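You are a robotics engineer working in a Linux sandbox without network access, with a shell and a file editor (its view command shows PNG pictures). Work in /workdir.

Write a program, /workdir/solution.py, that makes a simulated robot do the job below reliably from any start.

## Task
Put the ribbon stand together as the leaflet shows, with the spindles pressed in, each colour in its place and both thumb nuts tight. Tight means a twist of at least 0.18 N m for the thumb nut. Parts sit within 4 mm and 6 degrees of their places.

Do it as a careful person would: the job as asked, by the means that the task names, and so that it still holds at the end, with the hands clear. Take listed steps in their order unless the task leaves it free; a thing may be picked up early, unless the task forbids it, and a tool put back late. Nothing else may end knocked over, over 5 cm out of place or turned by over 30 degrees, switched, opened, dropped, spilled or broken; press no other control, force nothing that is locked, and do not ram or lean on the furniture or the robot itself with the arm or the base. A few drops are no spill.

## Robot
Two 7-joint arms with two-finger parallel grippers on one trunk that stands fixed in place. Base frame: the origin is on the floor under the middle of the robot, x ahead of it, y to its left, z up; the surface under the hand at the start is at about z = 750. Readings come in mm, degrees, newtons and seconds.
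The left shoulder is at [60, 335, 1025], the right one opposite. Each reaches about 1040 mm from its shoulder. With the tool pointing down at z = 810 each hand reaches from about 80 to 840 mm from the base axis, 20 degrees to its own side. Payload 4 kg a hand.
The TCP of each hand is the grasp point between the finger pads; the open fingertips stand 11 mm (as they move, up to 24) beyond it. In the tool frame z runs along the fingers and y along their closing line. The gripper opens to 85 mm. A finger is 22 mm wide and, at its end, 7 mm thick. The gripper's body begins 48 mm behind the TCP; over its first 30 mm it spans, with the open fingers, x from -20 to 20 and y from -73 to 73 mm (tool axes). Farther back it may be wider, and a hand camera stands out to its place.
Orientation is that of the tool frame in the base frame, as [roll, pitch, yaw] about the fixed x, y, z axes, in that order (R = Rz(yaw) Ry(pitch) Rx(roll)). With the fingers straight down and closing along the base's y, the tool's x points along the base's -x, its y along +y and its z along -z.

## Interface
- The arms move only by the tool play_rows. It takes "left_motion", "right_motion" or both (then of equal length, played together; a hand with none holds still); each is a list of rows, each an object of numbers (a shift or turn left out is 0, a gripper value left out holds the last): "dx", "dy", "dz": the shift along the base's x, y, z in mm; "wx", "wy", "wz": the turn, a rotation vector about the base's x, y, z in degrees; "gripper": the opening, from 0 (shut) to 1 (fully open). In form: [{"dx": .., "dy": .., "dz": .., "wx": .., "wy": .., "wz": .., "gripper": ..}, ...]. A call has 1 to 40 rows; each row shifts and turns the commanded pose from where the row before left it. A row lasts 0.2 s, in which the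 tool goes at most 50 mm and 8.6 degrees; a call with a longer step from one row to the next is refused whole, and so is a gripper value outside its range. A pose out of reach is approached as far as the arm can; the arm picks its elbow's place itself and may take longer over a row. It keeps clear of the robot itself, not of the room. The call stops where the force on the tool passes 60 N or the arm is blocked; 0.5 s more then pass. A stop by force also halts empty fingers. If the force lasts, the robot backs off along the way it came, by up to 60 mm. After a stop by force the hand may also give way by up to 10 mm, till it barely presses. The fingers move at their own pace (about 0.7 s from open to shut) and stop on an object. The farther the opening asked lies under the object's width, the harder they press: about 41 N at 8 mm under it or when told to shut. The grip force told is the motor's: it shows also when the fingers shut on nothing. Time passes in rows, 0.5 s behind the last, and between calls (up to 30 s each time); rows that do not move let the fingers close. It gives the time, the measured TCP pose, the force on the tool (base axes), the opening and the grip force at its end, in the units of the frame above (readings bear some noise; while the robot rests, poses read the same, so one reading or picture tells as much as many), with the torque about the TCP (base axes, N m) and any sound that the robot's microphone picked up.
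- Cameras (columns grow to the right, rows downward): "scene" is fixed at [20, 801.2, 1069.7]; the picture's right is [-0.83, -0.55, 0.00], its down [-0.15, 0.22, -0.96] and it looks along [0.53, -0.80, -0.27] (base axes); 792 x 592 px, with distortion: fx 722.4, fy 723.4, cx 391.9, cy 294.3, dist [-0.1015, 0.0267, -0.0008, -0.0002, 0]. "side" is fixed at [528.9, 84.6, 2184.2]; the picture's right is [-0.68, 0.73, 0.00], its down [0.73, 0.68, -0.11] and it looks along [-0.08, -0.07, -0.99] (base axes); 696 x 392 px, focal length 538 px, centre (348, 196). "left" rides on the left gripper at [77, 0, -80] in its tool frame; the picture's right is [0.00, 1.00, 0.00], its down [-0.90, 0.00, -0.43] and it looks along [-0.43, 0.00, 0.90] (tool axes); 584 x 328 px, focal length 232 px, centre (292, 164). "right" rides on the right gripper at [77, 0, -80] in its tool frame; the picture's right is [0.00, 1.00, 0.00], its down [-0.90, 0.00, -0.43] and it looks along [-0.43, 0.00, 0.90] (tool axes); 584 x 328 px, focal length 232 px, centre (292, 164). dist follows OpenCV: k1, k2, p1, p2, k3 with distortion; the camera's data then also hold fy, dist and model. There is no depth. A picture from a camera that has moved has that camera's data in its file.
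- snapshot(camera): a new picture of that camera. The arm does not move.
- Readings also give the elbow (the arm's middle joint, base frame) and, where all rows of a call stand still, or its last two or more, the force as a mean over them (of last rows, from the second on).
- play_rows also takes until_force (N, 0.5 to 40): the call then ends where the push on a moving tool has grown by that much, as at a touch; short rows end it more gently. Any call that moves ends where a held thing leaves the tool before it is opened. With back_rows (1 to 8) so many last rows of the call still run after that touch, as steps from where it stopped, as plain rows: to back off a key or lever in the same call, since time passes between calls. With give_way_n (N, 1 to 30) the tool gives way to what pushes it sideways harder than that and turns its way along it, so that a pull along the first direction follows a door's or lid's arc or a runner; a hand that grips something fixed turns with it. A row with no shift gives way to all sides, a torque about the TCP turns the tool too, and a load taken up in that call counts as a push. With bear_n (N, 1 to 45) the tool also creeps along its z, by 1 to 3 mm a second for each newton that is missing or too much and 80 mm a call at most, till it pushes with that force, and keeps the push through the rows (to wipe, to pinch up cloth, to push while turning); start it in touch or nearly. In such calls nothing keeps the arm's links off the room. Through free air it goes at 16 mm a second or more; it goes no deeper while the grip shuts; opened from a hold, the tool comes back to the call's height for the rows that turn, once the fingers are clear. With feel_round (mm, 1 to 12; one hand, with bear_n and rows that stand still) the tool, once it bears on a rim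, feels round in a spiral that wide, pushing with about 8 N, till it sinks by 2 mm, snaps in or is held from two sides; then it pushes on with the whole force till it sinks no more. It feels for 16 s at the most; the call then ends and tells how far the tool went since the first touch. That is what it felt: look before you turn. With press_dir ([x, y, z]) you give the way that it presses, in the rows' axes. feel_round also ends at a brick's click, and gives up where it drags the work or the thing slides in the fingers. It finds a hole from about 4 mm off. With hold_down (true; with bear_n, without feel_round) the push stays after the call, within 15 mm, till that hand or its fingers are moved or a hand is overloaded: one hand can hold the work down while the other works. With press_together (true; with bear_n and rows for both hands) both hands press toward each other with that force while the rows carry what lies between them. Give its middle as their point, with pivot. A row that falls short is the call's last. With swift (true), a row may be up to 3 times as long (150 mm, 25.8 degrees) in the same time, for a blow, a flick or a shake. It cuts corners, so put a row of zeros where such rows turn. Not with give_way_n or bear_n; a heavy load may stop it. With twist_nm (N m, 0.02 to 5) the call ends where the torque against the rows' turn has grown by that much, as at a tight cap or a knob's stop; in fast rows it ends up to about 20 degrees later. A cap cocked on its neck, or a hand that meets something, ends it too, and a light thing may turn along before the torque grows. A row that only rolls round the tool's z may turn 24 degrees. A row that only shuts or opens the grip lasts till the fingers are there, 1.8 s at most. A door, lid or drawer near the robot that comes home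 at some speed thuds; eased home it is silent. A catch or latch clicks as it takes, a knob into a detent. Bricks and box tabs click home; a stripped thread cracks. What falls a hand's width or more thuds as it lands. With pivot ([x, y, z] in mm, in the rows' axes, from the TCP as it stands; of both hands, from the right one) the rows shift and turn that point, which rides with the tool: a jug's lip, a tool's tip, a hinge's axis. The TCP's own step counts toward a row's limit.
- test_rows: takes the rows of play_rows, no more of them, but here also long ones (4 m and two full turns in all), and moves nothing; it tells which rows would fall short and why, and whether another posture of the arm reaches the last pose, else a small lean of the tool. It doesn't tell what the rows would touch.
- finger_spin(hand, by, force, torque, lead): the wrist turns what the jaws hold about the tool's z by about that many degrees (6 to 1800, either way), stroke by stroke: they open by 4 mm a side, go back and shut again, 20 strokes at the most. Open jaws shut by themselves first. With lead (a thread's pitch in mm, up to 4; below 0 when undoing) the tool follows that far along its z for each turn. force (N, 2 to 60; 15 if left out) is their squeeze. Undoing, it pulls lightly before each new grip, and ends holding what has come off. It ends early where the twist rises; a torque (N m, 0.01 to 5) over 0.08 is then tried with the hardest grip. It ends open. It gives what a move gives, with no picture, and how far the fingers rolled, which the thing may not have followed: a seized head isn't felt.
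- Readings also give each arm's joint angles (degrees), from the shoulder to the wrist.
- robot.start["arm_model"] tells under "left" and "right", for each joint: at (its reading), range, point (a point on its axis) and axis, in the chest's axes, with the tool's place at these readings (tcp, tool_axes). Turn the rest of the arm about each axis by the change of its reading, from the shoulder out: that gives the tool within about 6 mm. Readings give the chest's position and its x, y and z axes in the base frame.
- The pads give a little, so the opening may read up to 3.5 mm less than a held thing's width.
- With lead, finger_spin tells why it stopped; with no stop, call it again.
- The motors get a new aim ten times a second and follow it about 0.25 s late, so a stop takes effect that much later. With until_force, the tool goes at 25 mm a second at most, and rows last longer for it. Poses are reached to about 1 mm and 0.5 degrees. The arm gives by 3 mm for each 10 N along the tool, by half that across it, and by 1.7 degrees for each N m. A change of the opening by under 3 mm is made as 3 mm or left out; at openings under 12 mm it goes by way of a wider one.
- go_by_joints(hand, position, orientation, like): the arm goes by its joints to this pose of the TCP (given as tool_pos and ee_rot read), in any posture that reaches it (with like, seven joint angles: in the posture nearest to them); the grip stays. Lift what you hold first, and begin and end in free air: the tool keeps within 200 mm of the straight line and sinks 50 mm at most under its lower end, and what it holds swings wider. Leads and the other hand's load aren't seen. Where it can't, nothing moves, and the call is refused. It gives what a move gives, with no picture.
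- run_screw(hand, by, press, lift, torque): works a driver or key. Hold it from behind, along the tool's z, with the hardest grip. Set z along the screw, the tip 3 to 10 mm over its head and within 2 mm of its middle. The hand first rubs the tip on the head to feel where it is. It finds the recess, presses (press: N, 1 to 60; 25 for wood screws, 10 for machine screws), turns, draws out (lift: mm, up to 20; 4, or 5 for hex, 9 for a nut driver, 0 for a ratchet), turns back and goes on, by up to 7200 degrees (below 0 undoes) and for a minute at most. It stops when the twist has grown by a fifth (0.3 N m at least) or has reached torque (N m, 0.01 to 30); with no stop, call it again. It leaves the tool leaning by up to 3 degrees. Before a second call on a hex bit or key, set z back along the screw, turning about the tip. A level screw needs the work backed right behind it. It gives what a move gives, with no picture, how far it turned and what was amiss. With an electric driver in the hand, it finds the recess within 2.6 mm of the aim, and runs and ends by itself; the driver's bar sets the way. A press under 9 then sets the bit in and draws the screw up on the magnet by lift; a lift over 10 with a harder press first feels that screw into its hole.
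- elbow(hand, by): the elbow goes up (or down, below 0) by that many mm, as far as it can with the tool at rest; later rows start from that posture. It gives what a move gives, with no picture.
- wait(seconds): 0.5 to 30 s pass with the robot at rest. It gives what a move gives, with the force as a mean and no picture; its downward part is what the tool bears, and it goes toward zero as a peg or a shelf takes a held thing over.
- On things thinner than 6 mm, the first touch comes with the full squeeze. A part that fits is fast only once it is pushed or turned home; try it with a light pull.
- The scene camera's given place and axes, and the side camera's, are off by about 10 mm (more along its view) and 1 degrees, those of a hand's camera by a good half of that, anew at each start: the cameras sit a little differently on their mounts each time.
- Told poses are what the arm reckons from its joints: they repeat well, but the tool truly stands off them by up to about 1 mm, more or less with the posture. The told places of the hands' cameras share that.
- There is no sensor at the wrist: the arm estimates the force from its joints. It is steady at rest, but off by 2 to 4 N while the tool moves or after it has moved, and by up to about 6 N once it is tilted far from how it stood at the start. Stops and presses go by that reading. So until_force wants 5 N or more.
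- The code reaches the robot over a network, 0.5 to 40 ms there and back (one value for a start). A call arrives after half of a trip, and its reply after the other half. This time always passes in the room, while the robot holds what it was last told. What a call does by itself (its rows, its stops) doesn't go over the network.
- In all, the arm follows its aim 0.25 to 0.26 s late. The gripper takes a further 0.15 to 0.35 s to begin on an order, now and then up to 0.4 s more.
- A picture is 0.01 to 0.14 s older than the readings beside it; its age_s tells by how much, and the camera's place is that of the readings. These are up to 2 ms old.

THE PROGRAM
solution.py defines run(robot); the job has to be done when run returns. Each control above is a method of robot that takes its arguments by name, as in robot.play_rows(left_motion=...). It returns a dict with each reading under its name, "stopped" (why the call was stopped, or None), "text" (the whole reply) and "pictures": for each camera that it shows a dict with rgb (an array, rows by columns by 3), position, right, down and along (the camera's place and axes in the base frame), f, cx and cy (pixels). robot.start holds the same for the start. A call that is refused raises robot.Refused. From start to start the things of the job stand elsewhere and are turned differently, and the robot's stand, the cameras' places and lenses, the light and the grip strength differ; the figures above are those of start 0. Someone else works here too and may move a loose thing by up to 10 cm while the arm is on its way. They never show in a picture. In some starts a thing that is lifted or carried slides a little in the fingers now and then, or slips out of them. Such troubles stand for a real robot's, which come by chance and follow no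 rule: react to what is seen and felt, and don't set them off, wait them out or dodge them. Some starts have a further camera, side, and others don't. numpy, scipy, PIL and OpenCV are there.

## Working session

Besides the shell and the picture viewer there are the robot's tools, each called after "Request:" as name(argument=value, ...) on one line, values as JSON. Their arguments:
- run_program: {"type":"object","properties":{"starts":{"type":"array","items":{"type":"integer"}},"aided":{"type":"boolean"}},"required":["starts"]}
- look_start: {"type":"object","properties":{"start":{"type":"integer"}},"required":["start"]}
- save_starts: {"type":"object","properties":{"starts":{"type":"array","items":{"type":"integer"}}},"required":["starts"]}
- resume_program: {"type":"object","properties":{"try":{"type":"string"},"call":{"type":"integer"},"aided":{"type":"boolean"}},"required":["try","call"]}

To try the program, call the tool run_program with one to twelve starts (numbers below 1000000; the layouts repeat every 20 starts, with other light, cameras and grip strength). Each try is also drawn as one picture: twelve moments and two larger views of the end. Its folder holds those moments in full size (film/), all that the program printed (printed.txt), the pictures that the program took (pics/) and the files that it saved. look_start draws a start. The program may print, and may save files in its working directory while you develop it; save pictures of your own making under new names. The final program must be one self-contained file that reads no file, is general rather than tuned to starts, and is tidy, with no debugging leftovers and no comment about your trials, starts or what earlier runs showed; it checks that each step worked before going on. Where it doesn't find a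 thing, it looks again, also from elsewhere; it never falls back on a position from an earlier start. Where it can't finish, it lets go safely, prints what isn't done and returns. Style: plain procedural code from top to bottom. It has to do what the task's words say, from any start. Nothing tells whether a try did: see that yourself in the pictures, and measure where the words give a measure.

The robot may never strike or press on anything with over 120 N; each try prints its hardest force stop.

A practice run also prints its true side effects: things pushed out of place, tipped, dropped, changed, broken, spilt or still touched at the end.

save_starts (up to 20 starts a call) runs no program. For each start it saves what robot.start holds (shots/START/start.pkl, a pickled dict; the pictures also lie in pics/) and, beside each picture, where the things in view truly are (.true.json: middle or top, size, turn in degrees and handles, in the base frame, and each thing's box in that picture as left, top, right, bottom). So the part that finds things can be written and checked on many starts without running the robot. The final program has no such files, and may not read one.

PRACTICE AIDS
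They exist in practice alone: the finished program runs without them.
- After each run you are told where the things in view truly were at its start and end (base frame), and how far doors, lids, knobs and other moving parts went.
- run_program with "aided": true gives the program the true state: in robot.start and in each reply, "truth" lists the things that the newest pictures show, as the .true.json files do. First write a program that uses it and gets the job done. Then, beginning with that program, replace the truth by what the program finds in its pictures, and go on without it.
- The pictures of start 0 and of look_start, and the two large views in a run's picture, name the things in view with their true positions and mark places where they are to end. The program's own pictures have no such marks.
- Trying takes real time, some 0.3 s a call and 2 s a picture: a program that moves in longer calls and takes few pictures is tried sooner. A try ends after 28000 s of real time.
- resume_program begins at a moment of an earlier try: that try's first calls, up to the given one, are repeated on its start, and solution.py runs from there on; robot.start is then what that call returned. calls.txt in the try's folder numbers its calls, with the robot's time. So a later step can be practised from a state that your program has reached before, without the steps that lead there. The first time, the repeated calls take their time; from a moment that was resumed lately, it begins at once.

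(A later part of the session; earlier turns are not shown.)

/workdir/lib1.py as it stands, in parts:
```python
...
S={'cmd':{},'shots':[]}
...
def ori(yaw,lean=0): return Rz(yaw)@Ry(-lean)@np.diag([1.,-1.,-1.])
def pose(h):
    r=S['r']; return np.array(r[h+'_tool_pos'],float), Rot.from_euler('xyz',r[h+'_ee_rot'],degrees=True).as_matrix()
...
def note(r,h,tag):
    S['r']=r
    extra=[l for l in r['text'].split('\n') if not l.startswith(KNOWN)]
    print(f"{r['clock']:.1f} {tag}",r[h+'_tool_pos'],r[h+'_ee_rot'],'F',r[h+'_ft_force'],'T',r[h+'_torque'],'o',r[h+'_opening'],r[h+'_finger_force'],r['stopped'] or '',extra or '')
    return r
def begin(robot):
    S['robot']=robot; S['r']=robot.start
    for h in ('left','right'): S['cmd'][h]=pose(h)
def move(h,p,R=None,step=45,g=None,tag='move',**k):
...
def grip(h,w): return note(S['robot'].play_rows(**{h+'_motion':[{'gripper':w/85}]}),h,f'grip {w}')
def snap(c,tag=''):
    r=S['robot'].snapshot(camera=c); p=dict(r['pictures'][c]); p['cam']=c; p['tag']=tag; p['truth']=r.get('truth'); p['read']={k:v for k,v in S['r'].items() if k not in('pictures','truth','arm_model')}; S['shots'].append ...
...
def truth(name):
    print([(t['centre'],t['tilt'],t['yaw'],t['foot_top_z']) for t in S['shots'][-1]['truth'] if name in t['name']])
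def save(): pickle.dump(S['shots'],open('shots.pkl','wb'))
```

View /workdir/v/a.png

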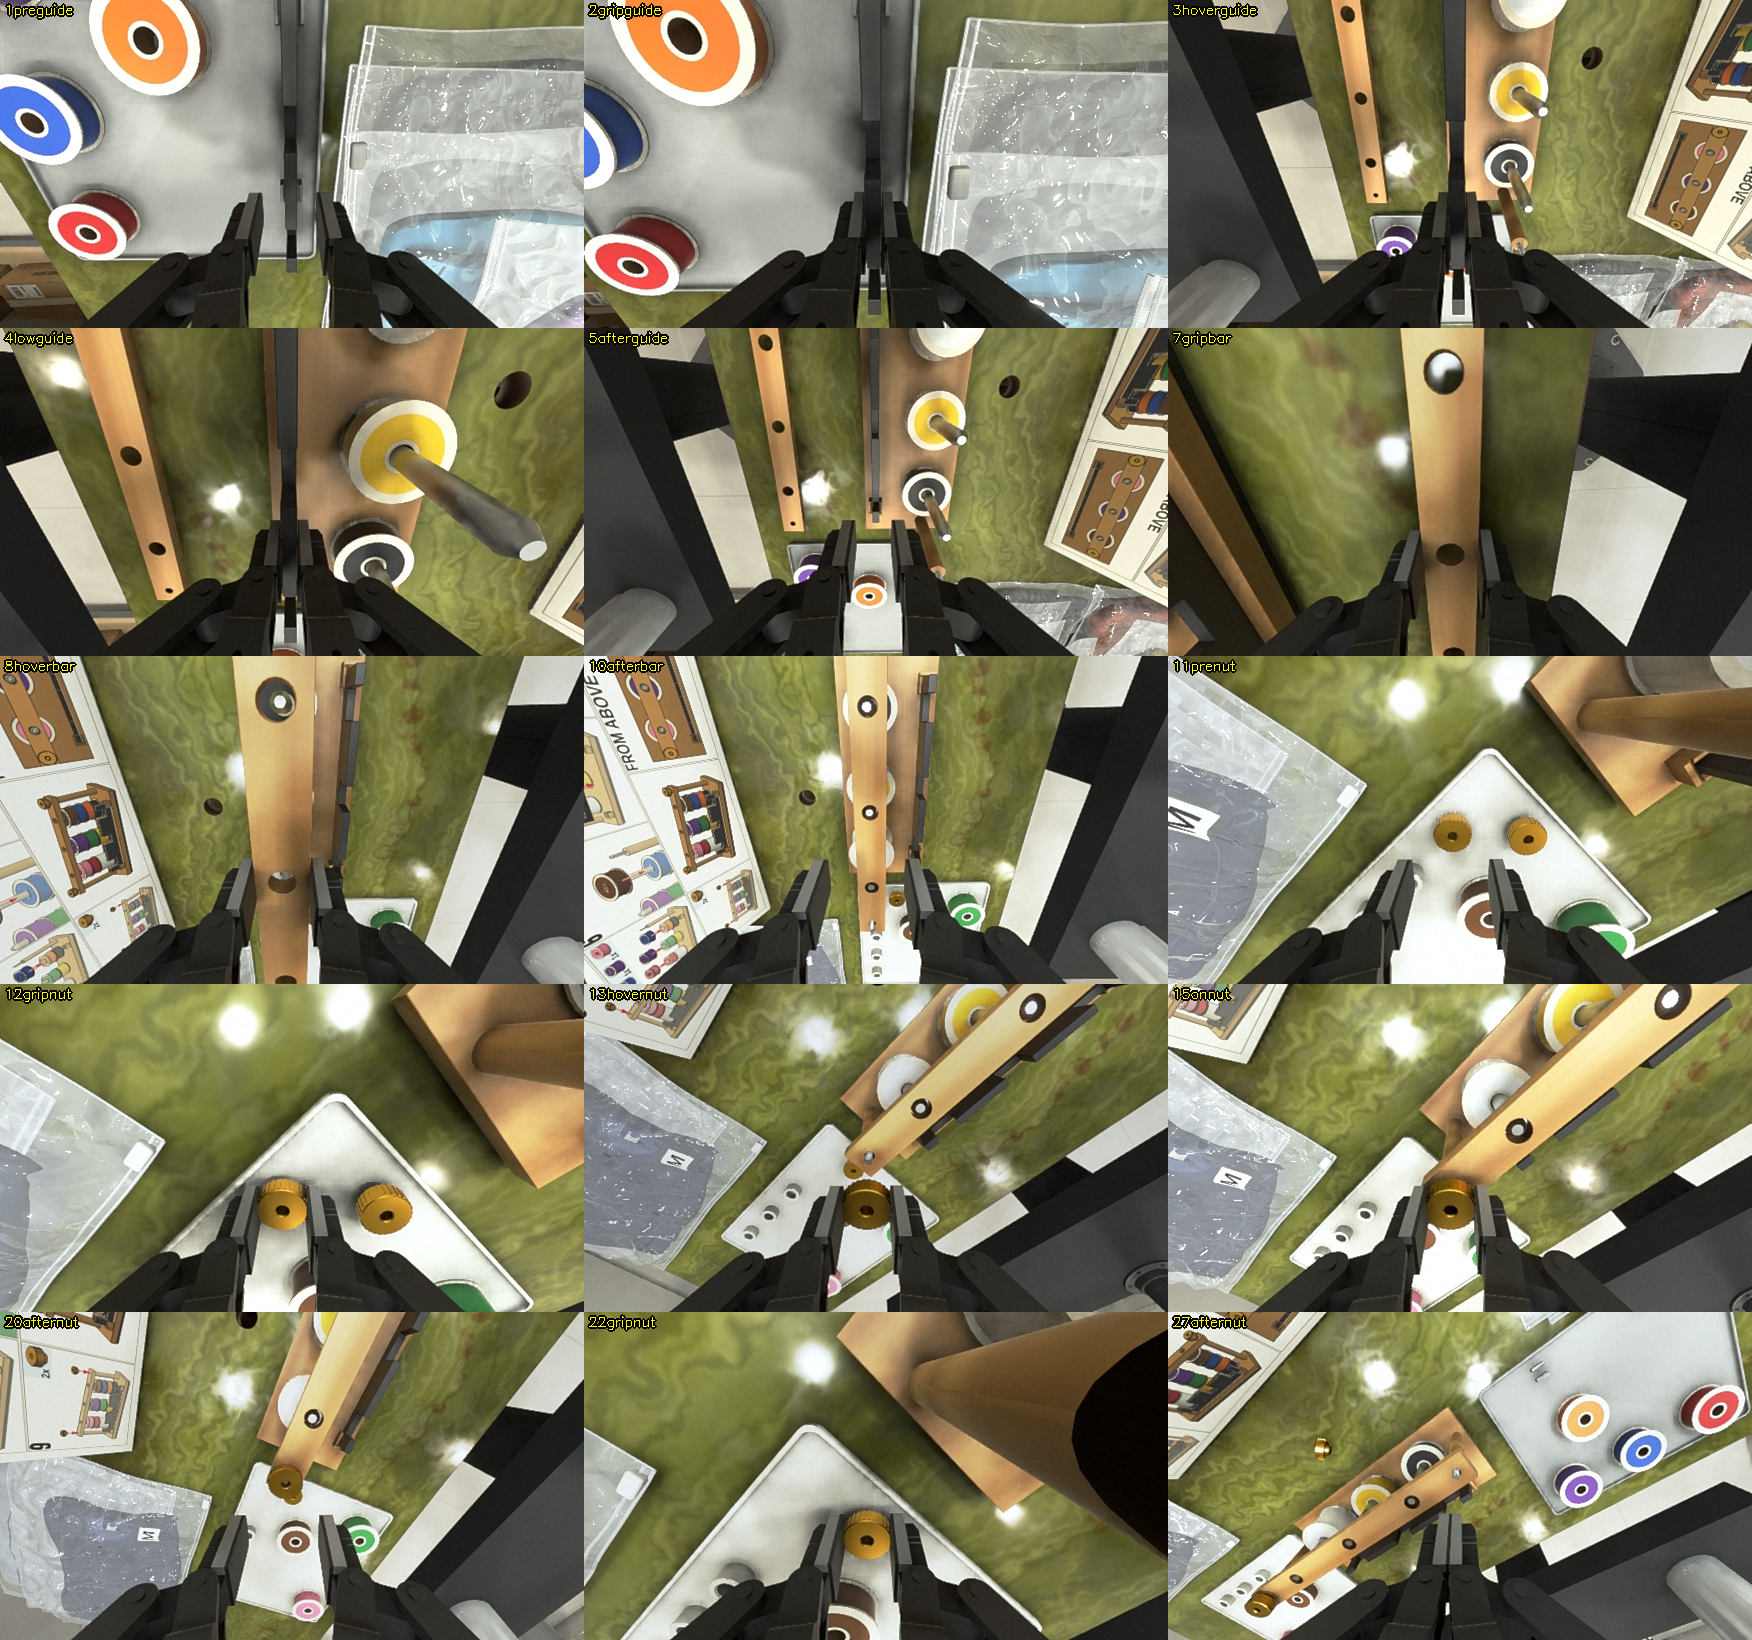

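```bash
cd /workdir; grep -n "205\.[0-9] s\|204\.[0-9] s" runs/008*/calls.txt
cat lib1.py > solution.py; cat >> solution.py <<'E'
def stroke(h,c,e,lean,y0,y1,dz,g=None,step=8.5,**k):
    n=math.ceil(abs(y1-y0)/step); rows=[]
    p0,R0=S['cmd'][h]
    for i in range(1,n+1):
        R=ori(y0+(y1-y0)*i/n,lean); p=np.array(c)+[0,0,dz*i/n]-R[:,2]*e
        w=Rot.from_matrix(R@R0.T).as_rotvec(degrees=True)
        rows.append(dict(zip(['dx','dy','dz','wx','wy','wz'],map(float,list(p-p0)+list(w))))); p0,R0=p,R
    r=note(S['robot'].play_rows(**{h+'_motion':rows},**k),h,f'stroke {y0} {y1}')
    S['cmd'][h]=pose(h) if r['stopped'] else (p0,R0)
    return r
def run(robot):
  try:
    begin(robot); h='left'
    c=np.array([533,132,pose(h)[0][2]-.5]); y=-45
    S['cmd'][h]=(np.array([533,132,pose(h)[0][2]]),ori(-45))
    for k in range(12):
        r=stroke(h,c,0,0,y,-150,(-150-y)/360,step=22,twist_nm=.3)
        c[2]+=(-150-y)/360
        if r['stopped']: break
        grip(h,33); stroke(h,c,0,0,-150,110,0,step=22); y=110; grip(h,0)
    note(robot.wait(seconds=.5),h,'wait')
    grip(h,33); note(robot.wait(seconds=.5),h,'wait'); snap(h,'tight')
    move(h,c,ori(-45)); move(h,c,ori(0)); grip(h,0)
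    for k in range(14):
        r=note(robot.play_rows(left_motion=[{'wz':-1.5}]),h,'creep')
        if 'crack' in r['text']: break
    S['cmd'][h]=pose(h)
    grip(h,36); move(h,pose(h)[0]+[0,0,70]); snap(h,'after'); truth('base')
    lean=30; e=15; R=ori(-100,lean)
    g=np.array([495,205,765.5])-R[:,2]*e
    move(h,[495,260,970],R,g=42); move(h,g+[0,40,60]); move(h,g+[0,0,40]); snap(h,'prenut'); move(h,g,step=10,until_force=6); grip(h,0); snap(h,'gripnut')
    move(h,g+[0,40,60]); move(h,g+[0,40,180]); R=ori(-10,lean)
    c=np.array([533,-132,765.5+133]); move(h,c-R[:,2]*e+[0,0,40],R); move(h,c-R[:,2]*e+[0,0,4]); snap(h,'lownut')
    move(h,c-R[:,2]*e-[0,0,10],step=1.5,until_force=6,tag='down'); snap(h,'onnut')
    c[2]=pose(h)[0][2]+R[2,2]*e-.5; print(c)
    S['cmd'][h]=(np.r_[(c-R[:,2]*e)[:2],pose(h)[0][2]],R)
    y=-10
    for k in range(26):
        r=stroke(h,c,e,lean,y,-95,(-95-y)/360,twist_nm=.45)
        c[2]+=(-95-y)/360
        if r['stopped']: break
        grip(h,33); stroke(h,c,e,lean,-95,5,0); y=5; grip(h,0)
        if k%8==1: snap(h,'turning')
    note(robot.wait(seconds=.5),h,'wait')
    grip(h,33); note(robot.wait(seconds=.5),h,'wait'); snap(h,'tight'); truth('base')
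    move(h,pose(h)[0]+[0,0,60]); snap('scene')
  finally: save()
E
```

```text
174:174 205.4 s play_rows
175:175 205.5 s snapshot
```

```bash
cd /workdir; ls; cat solution.py
```

```text
cal0.pkl
lib0.py
lib1.py
mont.py
pics
runs
shots
solution.py
start0
t1.py
t2.py
t3.py
t4.py
t5.py
t6.py
tr.py
v
vz.py
import numpy as np, cv2, pickle, math
from scipy.spatial.transform import Rotation as Rot
S={'cmd':{},'shots':[]}
def Rz(a): return Rot.from_euler('z',a,degrees=True).as_matrix()
def Ry(a): return Rot.from_euler('y',a,degrees=True).as_matrix()
def ori(yaw,lean=0): return Rz(yaw)@Ry(-lean)@np.diag([1.,-1.,-1.])
def pose(h):
    r=S['r']; return np.array(r[h+'_tool_pos'],float), Rot.from_euler('xyz',r[h+'_ee_rot'],degrees=True).as_matrix()
KNOWN=('clock','left_','right_','chest','left joints','right joints')
def note(r,h,tag):
    S['r']=r
    extra=[l for l in r['text'].split('\n') if not l.startswith(KNOWN)]
    print(f"{r['clock']:.1f} {tag}",r[h+'_tool_pos'],r[h+'_ee_rot'],'F',r[h+'_ft_force'],'T',r[h+'_torque'],'o',r[h+'_opening'],r[h+'_finger_force'],r['stopped'] or '',extra or '')
    return r
def begin(robot):
    S['robot']=robot; S['r']=robot.start
    for h in ('left','right'): S['cmd'][h]=pose(h)
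def move(h,p,R=None,step=45,g=None,tag='move',**k):
    p0,R0=S['cmd'][h]; R=R0 if R is None else R; p=np.array(p,float)
    d=p-p0; w=Rot.from_matrix(R@R0.T).as_rotvec(degrees=True)
    n=max(1,math.ceil(np.linalg.norm(d)/step),math.ceil(np.linalg.norm(w)/8))
    row=dict(zip(['dx','dy','dz','wx','wy','wz'],map(float,list(d/n)+list(w/n))))
    if g is not None: row['gripper']=g/85
    r=note(S['robot'].play_rows(**{h+'_motion':[row]*n},**k),h,tag+' '+str(np.round(p,1).tolist()))
    if 'out of reach' in r['text'] and np.linalg.norm(pose(h)[0]-p)>5: raise Exception('reach')
    S['cmd'][h]=pose(h) if r['stopped'] or np.linalg.norm(pose(h)[0]-p)>15 else (p,R)
    return r
def grip(h,w): return note(S['robot'].play_rows(**{h+'_motion':[{'gripper':w/85}]}),h,f'grip {w}')
def snap(c,tag=''):
    r=S['robot'].snapshot(camera=c); p=dict(r['pictures'][c]); p['cam']=c; p['tag']=tag; p['truth']=r.get('truth'); p['read']={k:v for k,v in S['r'].items() if k not in('pictures','truth','arm_model')}; S['shots'].append(p); return p
def tip(w): return 24-56.9+math.sqrt(57.15**2-(w/2-5.5)**2)
def truth(name):
    print([(t['centre'],t['tilt'],t['yaw'],t['foot_top_z']) for t in S['shots'][-1]['truth'] if name in t['name']])
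def save(): pickle.dump(S['shots'],open('shots.pkl','wb'))
def stroke(h,c,e,lean,y0,y1,dz,g=None,step=8.5,**k):
    n=math.ceil(abs(y1-y0)/step); rows=[]
    p0,R0=S['cmd'][h]
    for i in range(1,n+1):
        R=ori(y0+(y1-y0)*i/n,lean); p=np.array(c)+[0,0,dz*i/n]-R[:,2]*e
        w=Rot.from_matrix(R@R0.T).as_rotvec(degrees=True)
        rows.append(dict(zip(['dx','dy','dz','wx','wy','wz'],map(float,list(p-p0)+list(w))))); p0,R0=p,R
    r=note(S['robot'].play_rows(**{h+'_motion':rows},**k),h,f'stroke {y0} {y1}')
    S['cmd'][h]=pose(h) if r['stopped'] else (p0,R0)
    return r
def run(robot):
  try:
    begin(robot); h='left'
    c=np.array([533,132,pose(h)[0][2]-.5]); y=-45
    S['cmd'][h]=(np.array([533,132,pose(h)[0][2]]),ori(-45))
    for k in range(12):
        r=stroke(h,c,0,0,y,-150,(-150-y)/360,step=22,twist_nm=.3)
        c[2]+=(-150-y)/360
        if r['stopped']: break
        grip(h,33); stroke(h,c,0,0,-150,110,0,step=22); y=110; grip(h,0)
    note(robot.wait(seconds=.5),h,'wait')
    grip(h,33); note(robot.wait(seconds=.5),h,'wait'); snap(h,'tight')
    move(h,c,ori(-45)); move(h,c,ori(0)); grip(h,0)
    for k in range(14):
        r=note(robot.play_rows(left_motion=[{'wz':-1.5}]),h,'creep')
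        if 'crack' in r['text']: break
    S['cmd'][h]=pose(h)
    grip(h,36); move(h,pose(h)[0]+[0,0,70]); snap(h,'after'); truth('base')
    lean=30; e=15; R=ori(-100,lean)
    g=np.array([495,205,765.5])-R[:,2]*e
    move(h,[495,260,970],R,g=42); move(h,g+[0,40,60]); move(h,g+[0,0,40]); snap(h,'prenut'); move(h,g,step=10,until_force=6); grip(h,0); snap(h,'gripnut')
    move(h,g+[0,40,60]); move(h,g+[0,40,180]); R=ori(-10,lean)
    c=np.array([533,-132,765.5+133]); move(h,c-R[:,2]*e+[0,0,40],R); move(h,c-R[:,2]*e+[0,0,4]); snap(h,'lownut')
    move(h,c-R[:,2]*e-[0,0,10],step=1.5,until_force=6,tag='down'); snap(h,'onnut')
    c[2]=pose(h)[0][2]+R[2,2]*e-.5; print(c)
    S['cmd'][h]=(np.r_[(c-R[:,2]*e)[:2],pose(h)[0][2]],R)
    y=-10
    for k in range(26):
        r=stroke(h,c,e,lean,y,-95,(-95-y)/360,twist_nm=.45)
        c[2]+=(-95-y)/360
        if r['stopped']: break
        grip(h,33); stroke(h,c,e,lean,-95,5,0); y=5; grip(h,0)
        if k%8==1: snap(h,'turning')
    note(robot.wait(seconds=.5),h,'wait')
    grip(h,33); note(robot.wait(seconds=.5),h,'wait'); snap(h,'tight'); truth('base')
    move(h,pose(h)[0]+[0,0,60]); snap('scene')
  finally: save()
```

```bash
cd /workdir; cat vz.py; cat t4.py; cat t5.py; cat tr.py; cat mont.py; nproc; free -g
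```

```text
import numpy as np, cv2, pickle
from scipy.spatial.transform import Rotation as Rot
from scipy.optimize import least_squares
from scipy.ndimage import map_coordinates
def mkview(p,corr=np.zeros(6)):
    A=np.array([p['right'],p['down'],p['along']],float).T
    u,_,vt=np.linalg.svd(A); A=u@vt
    return dict(rgb=p['rgb'],pos=np.array(p['position'],float)+A@corr[:3],A=A@Rot.from_rotvec(corr[3:6],degrees=True).as_matrix(),f=p['f']*(1+(corr[6] if len(corr)>6 else 0)),c=np.array([p['cx'],p['cy']])+OFF)
OFF=np.array([-0.5,-0.5])
def proj(v,P):
    q=(np.asarray(P,float)-v['pos'])@v['A']
    return q[...,:2]/np.maximum(q[...,2:],1)*v['f']+v['c']
def back(v,uv,z):
    uv=np.asarray(uv,float); d=np.concatenate([(uv-v['c'])/v['f'],np.ones(uv.shape[:-1]+(1,))],-1)@v['A'].T
    return v['pos']+d*((z-v['pos'][2])/d[...,2:])
def samp(v,P):
    uv=proj(v,P).astype(np.float32); sh=uv.shape[:-1]
    uv=uv.reshape(-1,sh[-1],2)
    return cv2.remap(v['rgb'].astype(np.float32),uv[...,0],uv[...,1],cv2.INTER_CUBIC,borderValue=(np.nan,)*3).reshape(sh+(3,))
def ortho(v,c,z,hx,hy,res):
    xs=c[0]+np.arange(hx,-hx-1e-6,-res); ys=c[1]+np.arange(hy,-hy-1e-6,-res)
    X,Y=np.meshgrid(xs,ys,indexing='ij'); return samp(v,np.stack([X,Y,np.full_like(X,z)],-1))
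def circle(v,c,z,r,w,n=48,it=4):
    c=np.array(c[:2],float); a=np.arange(n)*2*np.pi/n; D=np.c_[np.cos(a),np.sin(a)]
    for k in range(it):
        t=np.arange(-w,w+.01,.1); P=c+D[:,None]*(r+t)[None,:,None]
        s=samp(v,np.concatenate([P,np.full(P.shape[:2]+(1,),z)],-1))
        g=np.linalg.norm(s[:,6:]-s[:,:-6],axis=-1); ok=np.isfinite(g).all(1)
        if ok.sum()<n*.7: return None
        e=t[3:-3][np.nan_to_num(g).argmax(1)]
        M=np.c_[D,np.ones(n)][ok]; e=e[ok]; W=np.ones(len(e))
        for _ in range(8):
            x=np.linalg.lstsq(M*W[:,None],e*W,rcond=None)[0]; res=e-M@x; W=1/np.sqrt(1+(res/.3)**2)
        c+=x[:2]; r+=x[2]; w=max(w*.6,1.5)
    return c,r,np.median(abs(res)),(abs(res)<.5).sum()/n
from vz import *
import tr
s=pickle.load(open('runs/003_start0/shots.pkl','rb')); cal=pickle.load(open('cal0.pkl','rb'))
T={t['name'].split()[0]:t for t in tr.things(0) if 'spool' in t['name']}
a=np.arcsin(.43); M=np.array([[0,1,0],[-np.cos(a),0,-np.sin(a)],[-np.sin(a),0,np.cos(a)]]).T
def viatool(p):
    h=p['cam']; d=p['read']; R=Rot.from_euler('xyz',d[h+'_ee_rot'],degrees=True).as_matrix(); A=R@M
    return dict(p,position=np.array(d[h+'_tool_pos'])+R@[77,0,-80],right=A[:,0],down=A[:,1],along=A[:,2])
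for cam in ('left','right'):
    obs=[]
    for i,p in enumerate(s):
        if p['cam']!=cam or p['tag']=='grip': continue
        v=mkview(p,cal[cam])
        for n,t in T.items():
            if n=='white': continue
            c=np.array(t['centre'][:2],float); z=t['foot_top_z'][1]
            uv=proj(v,[*c,z])
            if not(25<uv[0]<560 and 25<uv[1]<300): continue
            f=circle(v,c,z,21.5,2.5)
            if f is None or f[3]<.9: continue
            obs.append((i,n,proj(v,[*f[0],z]),f[1],f[0]-c))
    names=sorted(set(o[1] for o in obs))
    print(np.mean([o[3] for o in obs]),np.std([o[3] for o in obs]))
    for mode,conv in (('cam',lambda p:p),('tool',viatool)):
      for sel in (None,range(0,4) if cam=='left' else range(8,12)):
        def res(x):
            r=[]
            for i,n,uv,rad,_ in obs:
                if sel is not None and i not in sel: continue
                v=mkview(conv(s[i]),x[:6]); k=names.index(n)
                r.append(back(v,uv,T[n]['foot_top_z'][1])[:2]-x[6+2*k:8+2*k])
            return np.concatenate(r)
        x0=np.r_[np.zeros(6),np.concatenate([T[n]['centre'][:2] for n in names])]
        f=least_squares(res,x0,loss='soft_l1',f_scale=.5)
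        print(cam,mode,f.x[:6].round(2),np.std(f.fun).round(3),(f.x[6:]-x0[6:]).round(1))
from vz import *
from mont import mont
s=pickle.load(open('runs/003_start0/shots.pkl','rb'))
cal={'left':np.array([5.55,-2.41,0,.35,-.22,.47]),'right':np.array([1.01,.52,-4.58,-.35,.11,.36])}
a=np.arcsin(.43); M=np.array([[0,1,0],[-np.cos(a),0,-np.sin(a)],[-np.sin(a),0,np.cos(a)]]).T
def viatool(p):
    h=p['cam']; d=p['read']; R=Rot.from_euler('xyz',d[h+'_ee_rot'],degrees=True).as_matrix(); A=R@M
    return dict(p,position=np.array(d[h+'_tool_pos'])+R@[77,0,-80],right=A[:,0],down=A[:,1],along=A[:,2])
V=lambda i: mkview(viatool(s[i]),cal[s[i]['cam']])
def grid(v,c,z,hx,hy,res,step=5):
    o=np.nan_to_num(ortho(v,c,z,hx,hy,res)).clip(0,255).astype(np.uint8).copy()
    for x in np.arange(-(hx//step)*step,hx+1,step):
        r=int(round((hx-x)/res)); cv2.line(o,(0,r),(8,r),(0,255,255),1); cv2.putText(o,str(int(x)),(10,r+4),0,.35,(0,255,255))
        for y in np.arange(-(hy//step)*step,hy+1,step): cv2.circle(o,(int(round((hy-y)/res)),r),1,(0,255,255),-1)
    for y in np.arange(-(hy//step)*step,hy+1,step):
        r=int(round((hy-y)/res)); cv2.line(o,(r,o.shape[0]),(r,o.shape[0]-8),(0,255,255),1); cv2.putText(o,str(int(y)),(r-8,o.shape[0]-12),0,.35,(0,255,255))
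    return o
def tri(obs):
    A=0;b=0
    for i,uv in obs:
        v=V(i); r=back(v,uv,0)-v['pos']; r/=np.linalg.norm(r); Q=np.eye(3)-np.outer(r,r); A=A+Q; b=b+Q@v['pos']
    P=np.linalg.solve(A,b); return P.round(1),[np.round(proj(V(i),P)-uv,1) for i,uv in obs]
if __name__=='__main__':
    ims=[grid(V(20),(475,105),787,25,25,.125),grid(V(21),(475,-105),787,25,25,.125),grid(V(23),(475,105),787,25,25,.125),grid(V(26),(475,105),787,25,25,.125),
     grid(V(26),(530,232),768,25,25,.125),grid(V(20),(530,232),768,25,25,.125),grid(V(28),(530,350),873,25,25,.125),grid(V(26),(530,295),768,25,25,.125),
     grid(V(19),(533,-132),887,25,25,.125),grid(V(18),(533,132),887,25,25,.125),grid(V(17),(533,-132),887,25,25,.125),grid(V(22),(380,-227),782,30,30,.15)]
    mont(ims,4,'v/a.png')
import json,glob,pickle
def things(i):
    out={}
    for f in glob.glob(f'shots/{i}/pics/*.true.json'):
        for t in json.load(open(f))['things']:
            out[(t['name'],tuple(t['centre']))]=t
    return sorted(out.values(),key=lambda t:t['name'])
if __name__=='__main__':
  for i in range(20):
    d=pickle.load(open(f'shots/{i}/start.pkl','rb'))
    print(i,list(d['pictures']),d['left_tool_pos'],d['right_tool_pos'],d['chest position'], d['pictures']['scene']['position'])
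    print('   ','; '.join(f"{t['name'].replace(' ribbon spool','').replace('ribbon ','')} {int(t['centre'][0])},{int(t['centre'][1])},{int(t['foot_top_z'][0])} h{int(t['size'][2])} y{int(t['yaw'])}" for t in things(i)))
import cv2,numpy as np
def mont(ims,cols,path,scale=1.0,labels=None):
    out=[]
    for i,a in enumerate(ims):
        a=np.ascontiguousarray(a)
        if a.dtype!=np.uint8: a=np.clip(a,0,255).astype(np.uint8)
        if a.ndim==2: a=cv2.cvtColor(a,cv2.COLOR_GRAY2RGB)
        if scale!=1: a=cv2.resize(a,None,fx=scale,fy=scale,interpolation=cv2.INTER_CUBIC if scale>1 else cv2.INTER_AREA)
        a=a.copy()
        t=str(labels[i]) if labels is not None else str(i)
        cv2.putText(a,t,(4,14),cv2.FONT_HERSHEY_SIMPLEX,0.45,(0,0,0),3); cv2.putText(a,t,(4,14),cv2.FONT_HERSHEY_SIMPLEX,0.45,(255,255,0),1)
        out.append(a)
    H=max(a.shape[0] for a in out); W=max(a.shape[1] for a in out)
    rows=(len(out)+cols-1)//cols
    M=np.zeros((rows*H,cols*W,3),np.uint8)
    for i,a in enumerate(out): M[i//cols*H:i//cols*H+a.shape[0],i%cols*W:i%cols*W+a.shape[1]]=a
    cv2.imwrite(path,M[...,::-1])
2
               total        used        free      shared  buff/cache   available
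Mem:               3           0           3           0           0           3
Swap:              0           0           0
```

Request:
resume_program(try="008_start0", call=174, aided=true)

```text
start 0: the program ran to its end; ended at 491 s after 157 calls; force stops 0; side effects: none; picture: runs/009_start0/film.png
truly, at the start (base frame, mm): ribbon stand base middle [515.0, 0.0, 818.0], turned -90.0 degrees; white ribbon spool middle [462.0, 359.0, 775.0], turned -90.0 degrees; red ribbon spool middle [380.0, -403.0, 764.0], turned -90.0 degrees; pink ribbon spool middle [380.0, 403.0, 764.0], turned -90.0 degrees; yellow ribbon spool middle [484.0, -402.0, 768.0], turned 109.0 degrees; green ribbon spool middle [380.0, 227.0, 768.0], turned -90.0 degrees; purple ribbon spool middle [380.0, -227.0, 768.0], turned -90.0 degrees; black ribbon spool middle [380.0, 315.0, 764.0], turned -90.0 degrees; orange ribbon spool middle [462.0, -271.0, 764.0], turned -90.0 degrees; blue ribbon spool middle [380.0, -315.0, 764.0], turned -90.0 degrees; brown ribbon spool middle [462.0, 271.0, 764.0], turned -90.0 degrees; ribbon guide middle [538.0, -315.0, 774.0], turned -90.0 degrees; top bar middle [362.0, -10.0, 756.0], turned -92.0 degrees; spindle middle [530.0, 405.0, 813.0], turned -90.0 degrees; spindle middle [530.0, 350.0, 813.0], turned -90.0 degrees; spindle middle [530.0, 295.0, 813.0], turned -90.0 degrees
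truly, at the end (base frame, mm): ribbon stand base middle [513.0, 0.0, 818.0], turned -90.0 degrees; white ribbon spool middle [532.0, 83.0, 795.0], turned -160.0 degrees; red ribbon spool middle [380.0, -403.0, 764.0], turned -90.0 degrees; pink ribbon spool middle [380.0, 403.0, 764.0], turned -90.0 degrees; yellow ribbon spool middle [531.0, 1.0, 788.0], turned 128.0 degrees; green ribbon spool middle [380.0, 227.0, 768.0], turned -90.0 degrees; purple ribbon spool middle [380.0, -227.0, 768.0], turned -90.0 degrees; black ribbon spool middle [530.0, -82.0, 785.0], turned -160.0 degrees; orange ribbon spool middle [462.0, -271.0, 764.0], turned -90.0 degrees; blue ribbon spool middle [380.0, -315.0, 764.0], turned -90.0 degrees; brown ribbon spool middle [462.0, 271.0, 764.0], turned -90.0 degrees; ribbon guide middle [472.0, 1.0, 791.0], turned -90.0 degrees; top bar middle [530.0, 0.0, 871.0], turned -90.0 degrees; spindle middle [532.0, 82.0, 817.0], turned -89.0 degrees; spindle middle [531.0, 0.0, 817.0], turned -90.0 degrees; spindle middle [531.0, -82.0, 817.0], turned -90.0 degrees
.1 0.1  
460.1 stroke -95 5 [524.8, -132.1, 908.5] [179.7, -30.2, 5.1] F [-0.1, 0.9, 1.0] T [-0.34, 0.18, 0.12] o 33.1 0.1  
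461.4 grip 0 [524.5, -132.3, 908.9] [179.5, -30.2, 5.1] F [0.2, -1.0, 1.3] T [-0.29, 0.18, 0.14] o 25.9 41.1  
464.4 stroke 5 -95 [531.3, -125.7, 908.3] [180.0, -30.2, -95.5] F [-0.4, -3.4, -1.6] T [-0.23, -0.23, 0.11] o 25.6 41.0  
465.5 grip 33 [533.2, -124.0, 908.1] [179.6, -29.8, -94.8] F [0.6, 0.5, -1.1] T [-0.32, -0.12, -0.08] o 32.8 0.0  
468.4 stroke -95 5 [524.8, -132.5, 908.6] [179.5, -30.0, 5.1] F [0.0, -0.5, -0.9] T [-0.03, -0.16, 0.17] o 32.8 0.0  
469.6 grip 0 [524.9, -132.3, 907.9] [179.5, -30.0, 5.1] F [1.7, -1.5, -0.7] T [0.0, -0.14, 0.11] o 25.9 40.6  
472.5 stroke 5 -95 [531.1, -126.3, 908.0] [179.8, -30.0, -95.0] F [-1.1, -4.3, -1.6] T [-0.1, -0.02, 0.09] o 25.9 40.1  
473.6 grip 33 [532.4, -123.9, 908.1] [179.8, -30.0, -95.0] F [-0.1, 0.2, -1.1] T [-0.24, 0.01, 0.17] o 32.8 0.0  
476.5 stroke -95 5 [524.6, -132.1, 908.6] [179.8, -30.1, 5.0] F [0.1, 0.7, -0.2] T [-0.09, 0.03, 0.07] o 32.8 0.0  
477.7 grip 0 [524.1, -132.4, 908.2] [179.8, -30.0, 4.9] F [-0.2, -0.3, -1.4] T [-0.02, -0.12, 0.09] o 25.2 41.2  
480.6 stroke 5 -95 [531.2, -125.5, 907.8] [179.8, -29.9, -94.7] F [-3.0, -2.7, -1.5] T [-0.31, -0.14, 0.36] o 25.2 41.3  
481.7 grip 33 [532.4, -123.6, 908.3] [179.8, -29.9, -94.7] F [0.6, -0.6, -2.3] T [-0.14, 0.13, -0.09] o 33.1 0.1  
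484.6 stroke -95 5 [525.0, -132.2, 908.3] [179.3, -29.9, 5.5] F [-1.4, 0.3, 0.2] T [-0.11, -0.28, -0.09] o 33.1 0.0  
485.8 grip 0 [525.0, -132.1, 908.4] [179.4, -29.9, 5.5] F [-0.3, 0.1, 0.0] T [-0.11, -0.3, -0.16] o 25.6 40.0  
487.1 stroke 5 -95 [525.7, -130.5, 908.4] [179.3, -30.1, -15.4] F [-1.0, -0.3, -0.6] T [0.21, -0.13, 0.33] o 25.2 40.7 stopped in row 4 (left hand): the torque grew by the amount asked; the commanded pose is now the measured one ['stopped in row 4 (left hand): the torque grew by the amount asked; the commanded pose is now the measured one']
488.1 wait [525.7, -130.5, 908.4] [179.2, -30.0, -15.2] F [-0.1, -0.5, -1.1] T [0.11, -0.01, 0.38] o 25.2 41.0  
489.2 grip 33 [525.8, -130.5, 908.5] [179.2, -30.0, -15.2] F [-0.1, -0.5, -1.2] T [0.05, -0.08, 0.37] o 33.1 0.0  
490.2 wait [525.7, -130.5, 908.5] [179.2, -30.0, -15.2] F [0.1, -0.6, -1.1] T [0.07, -0.05, 0.36] o 33.1 0.0  
[([513.0, 0.0, 818.0], 0, -90.0, [750.0, 887.0])]
491.4 move [525.7, -130.5, 968.5] [525.8, -130.6, 969.7] [179.2, -30.0, -15.2] F [-0.4, -0.9, -1.3] T [0.06, -0.2, 0.17] o 33.1 0.0
```

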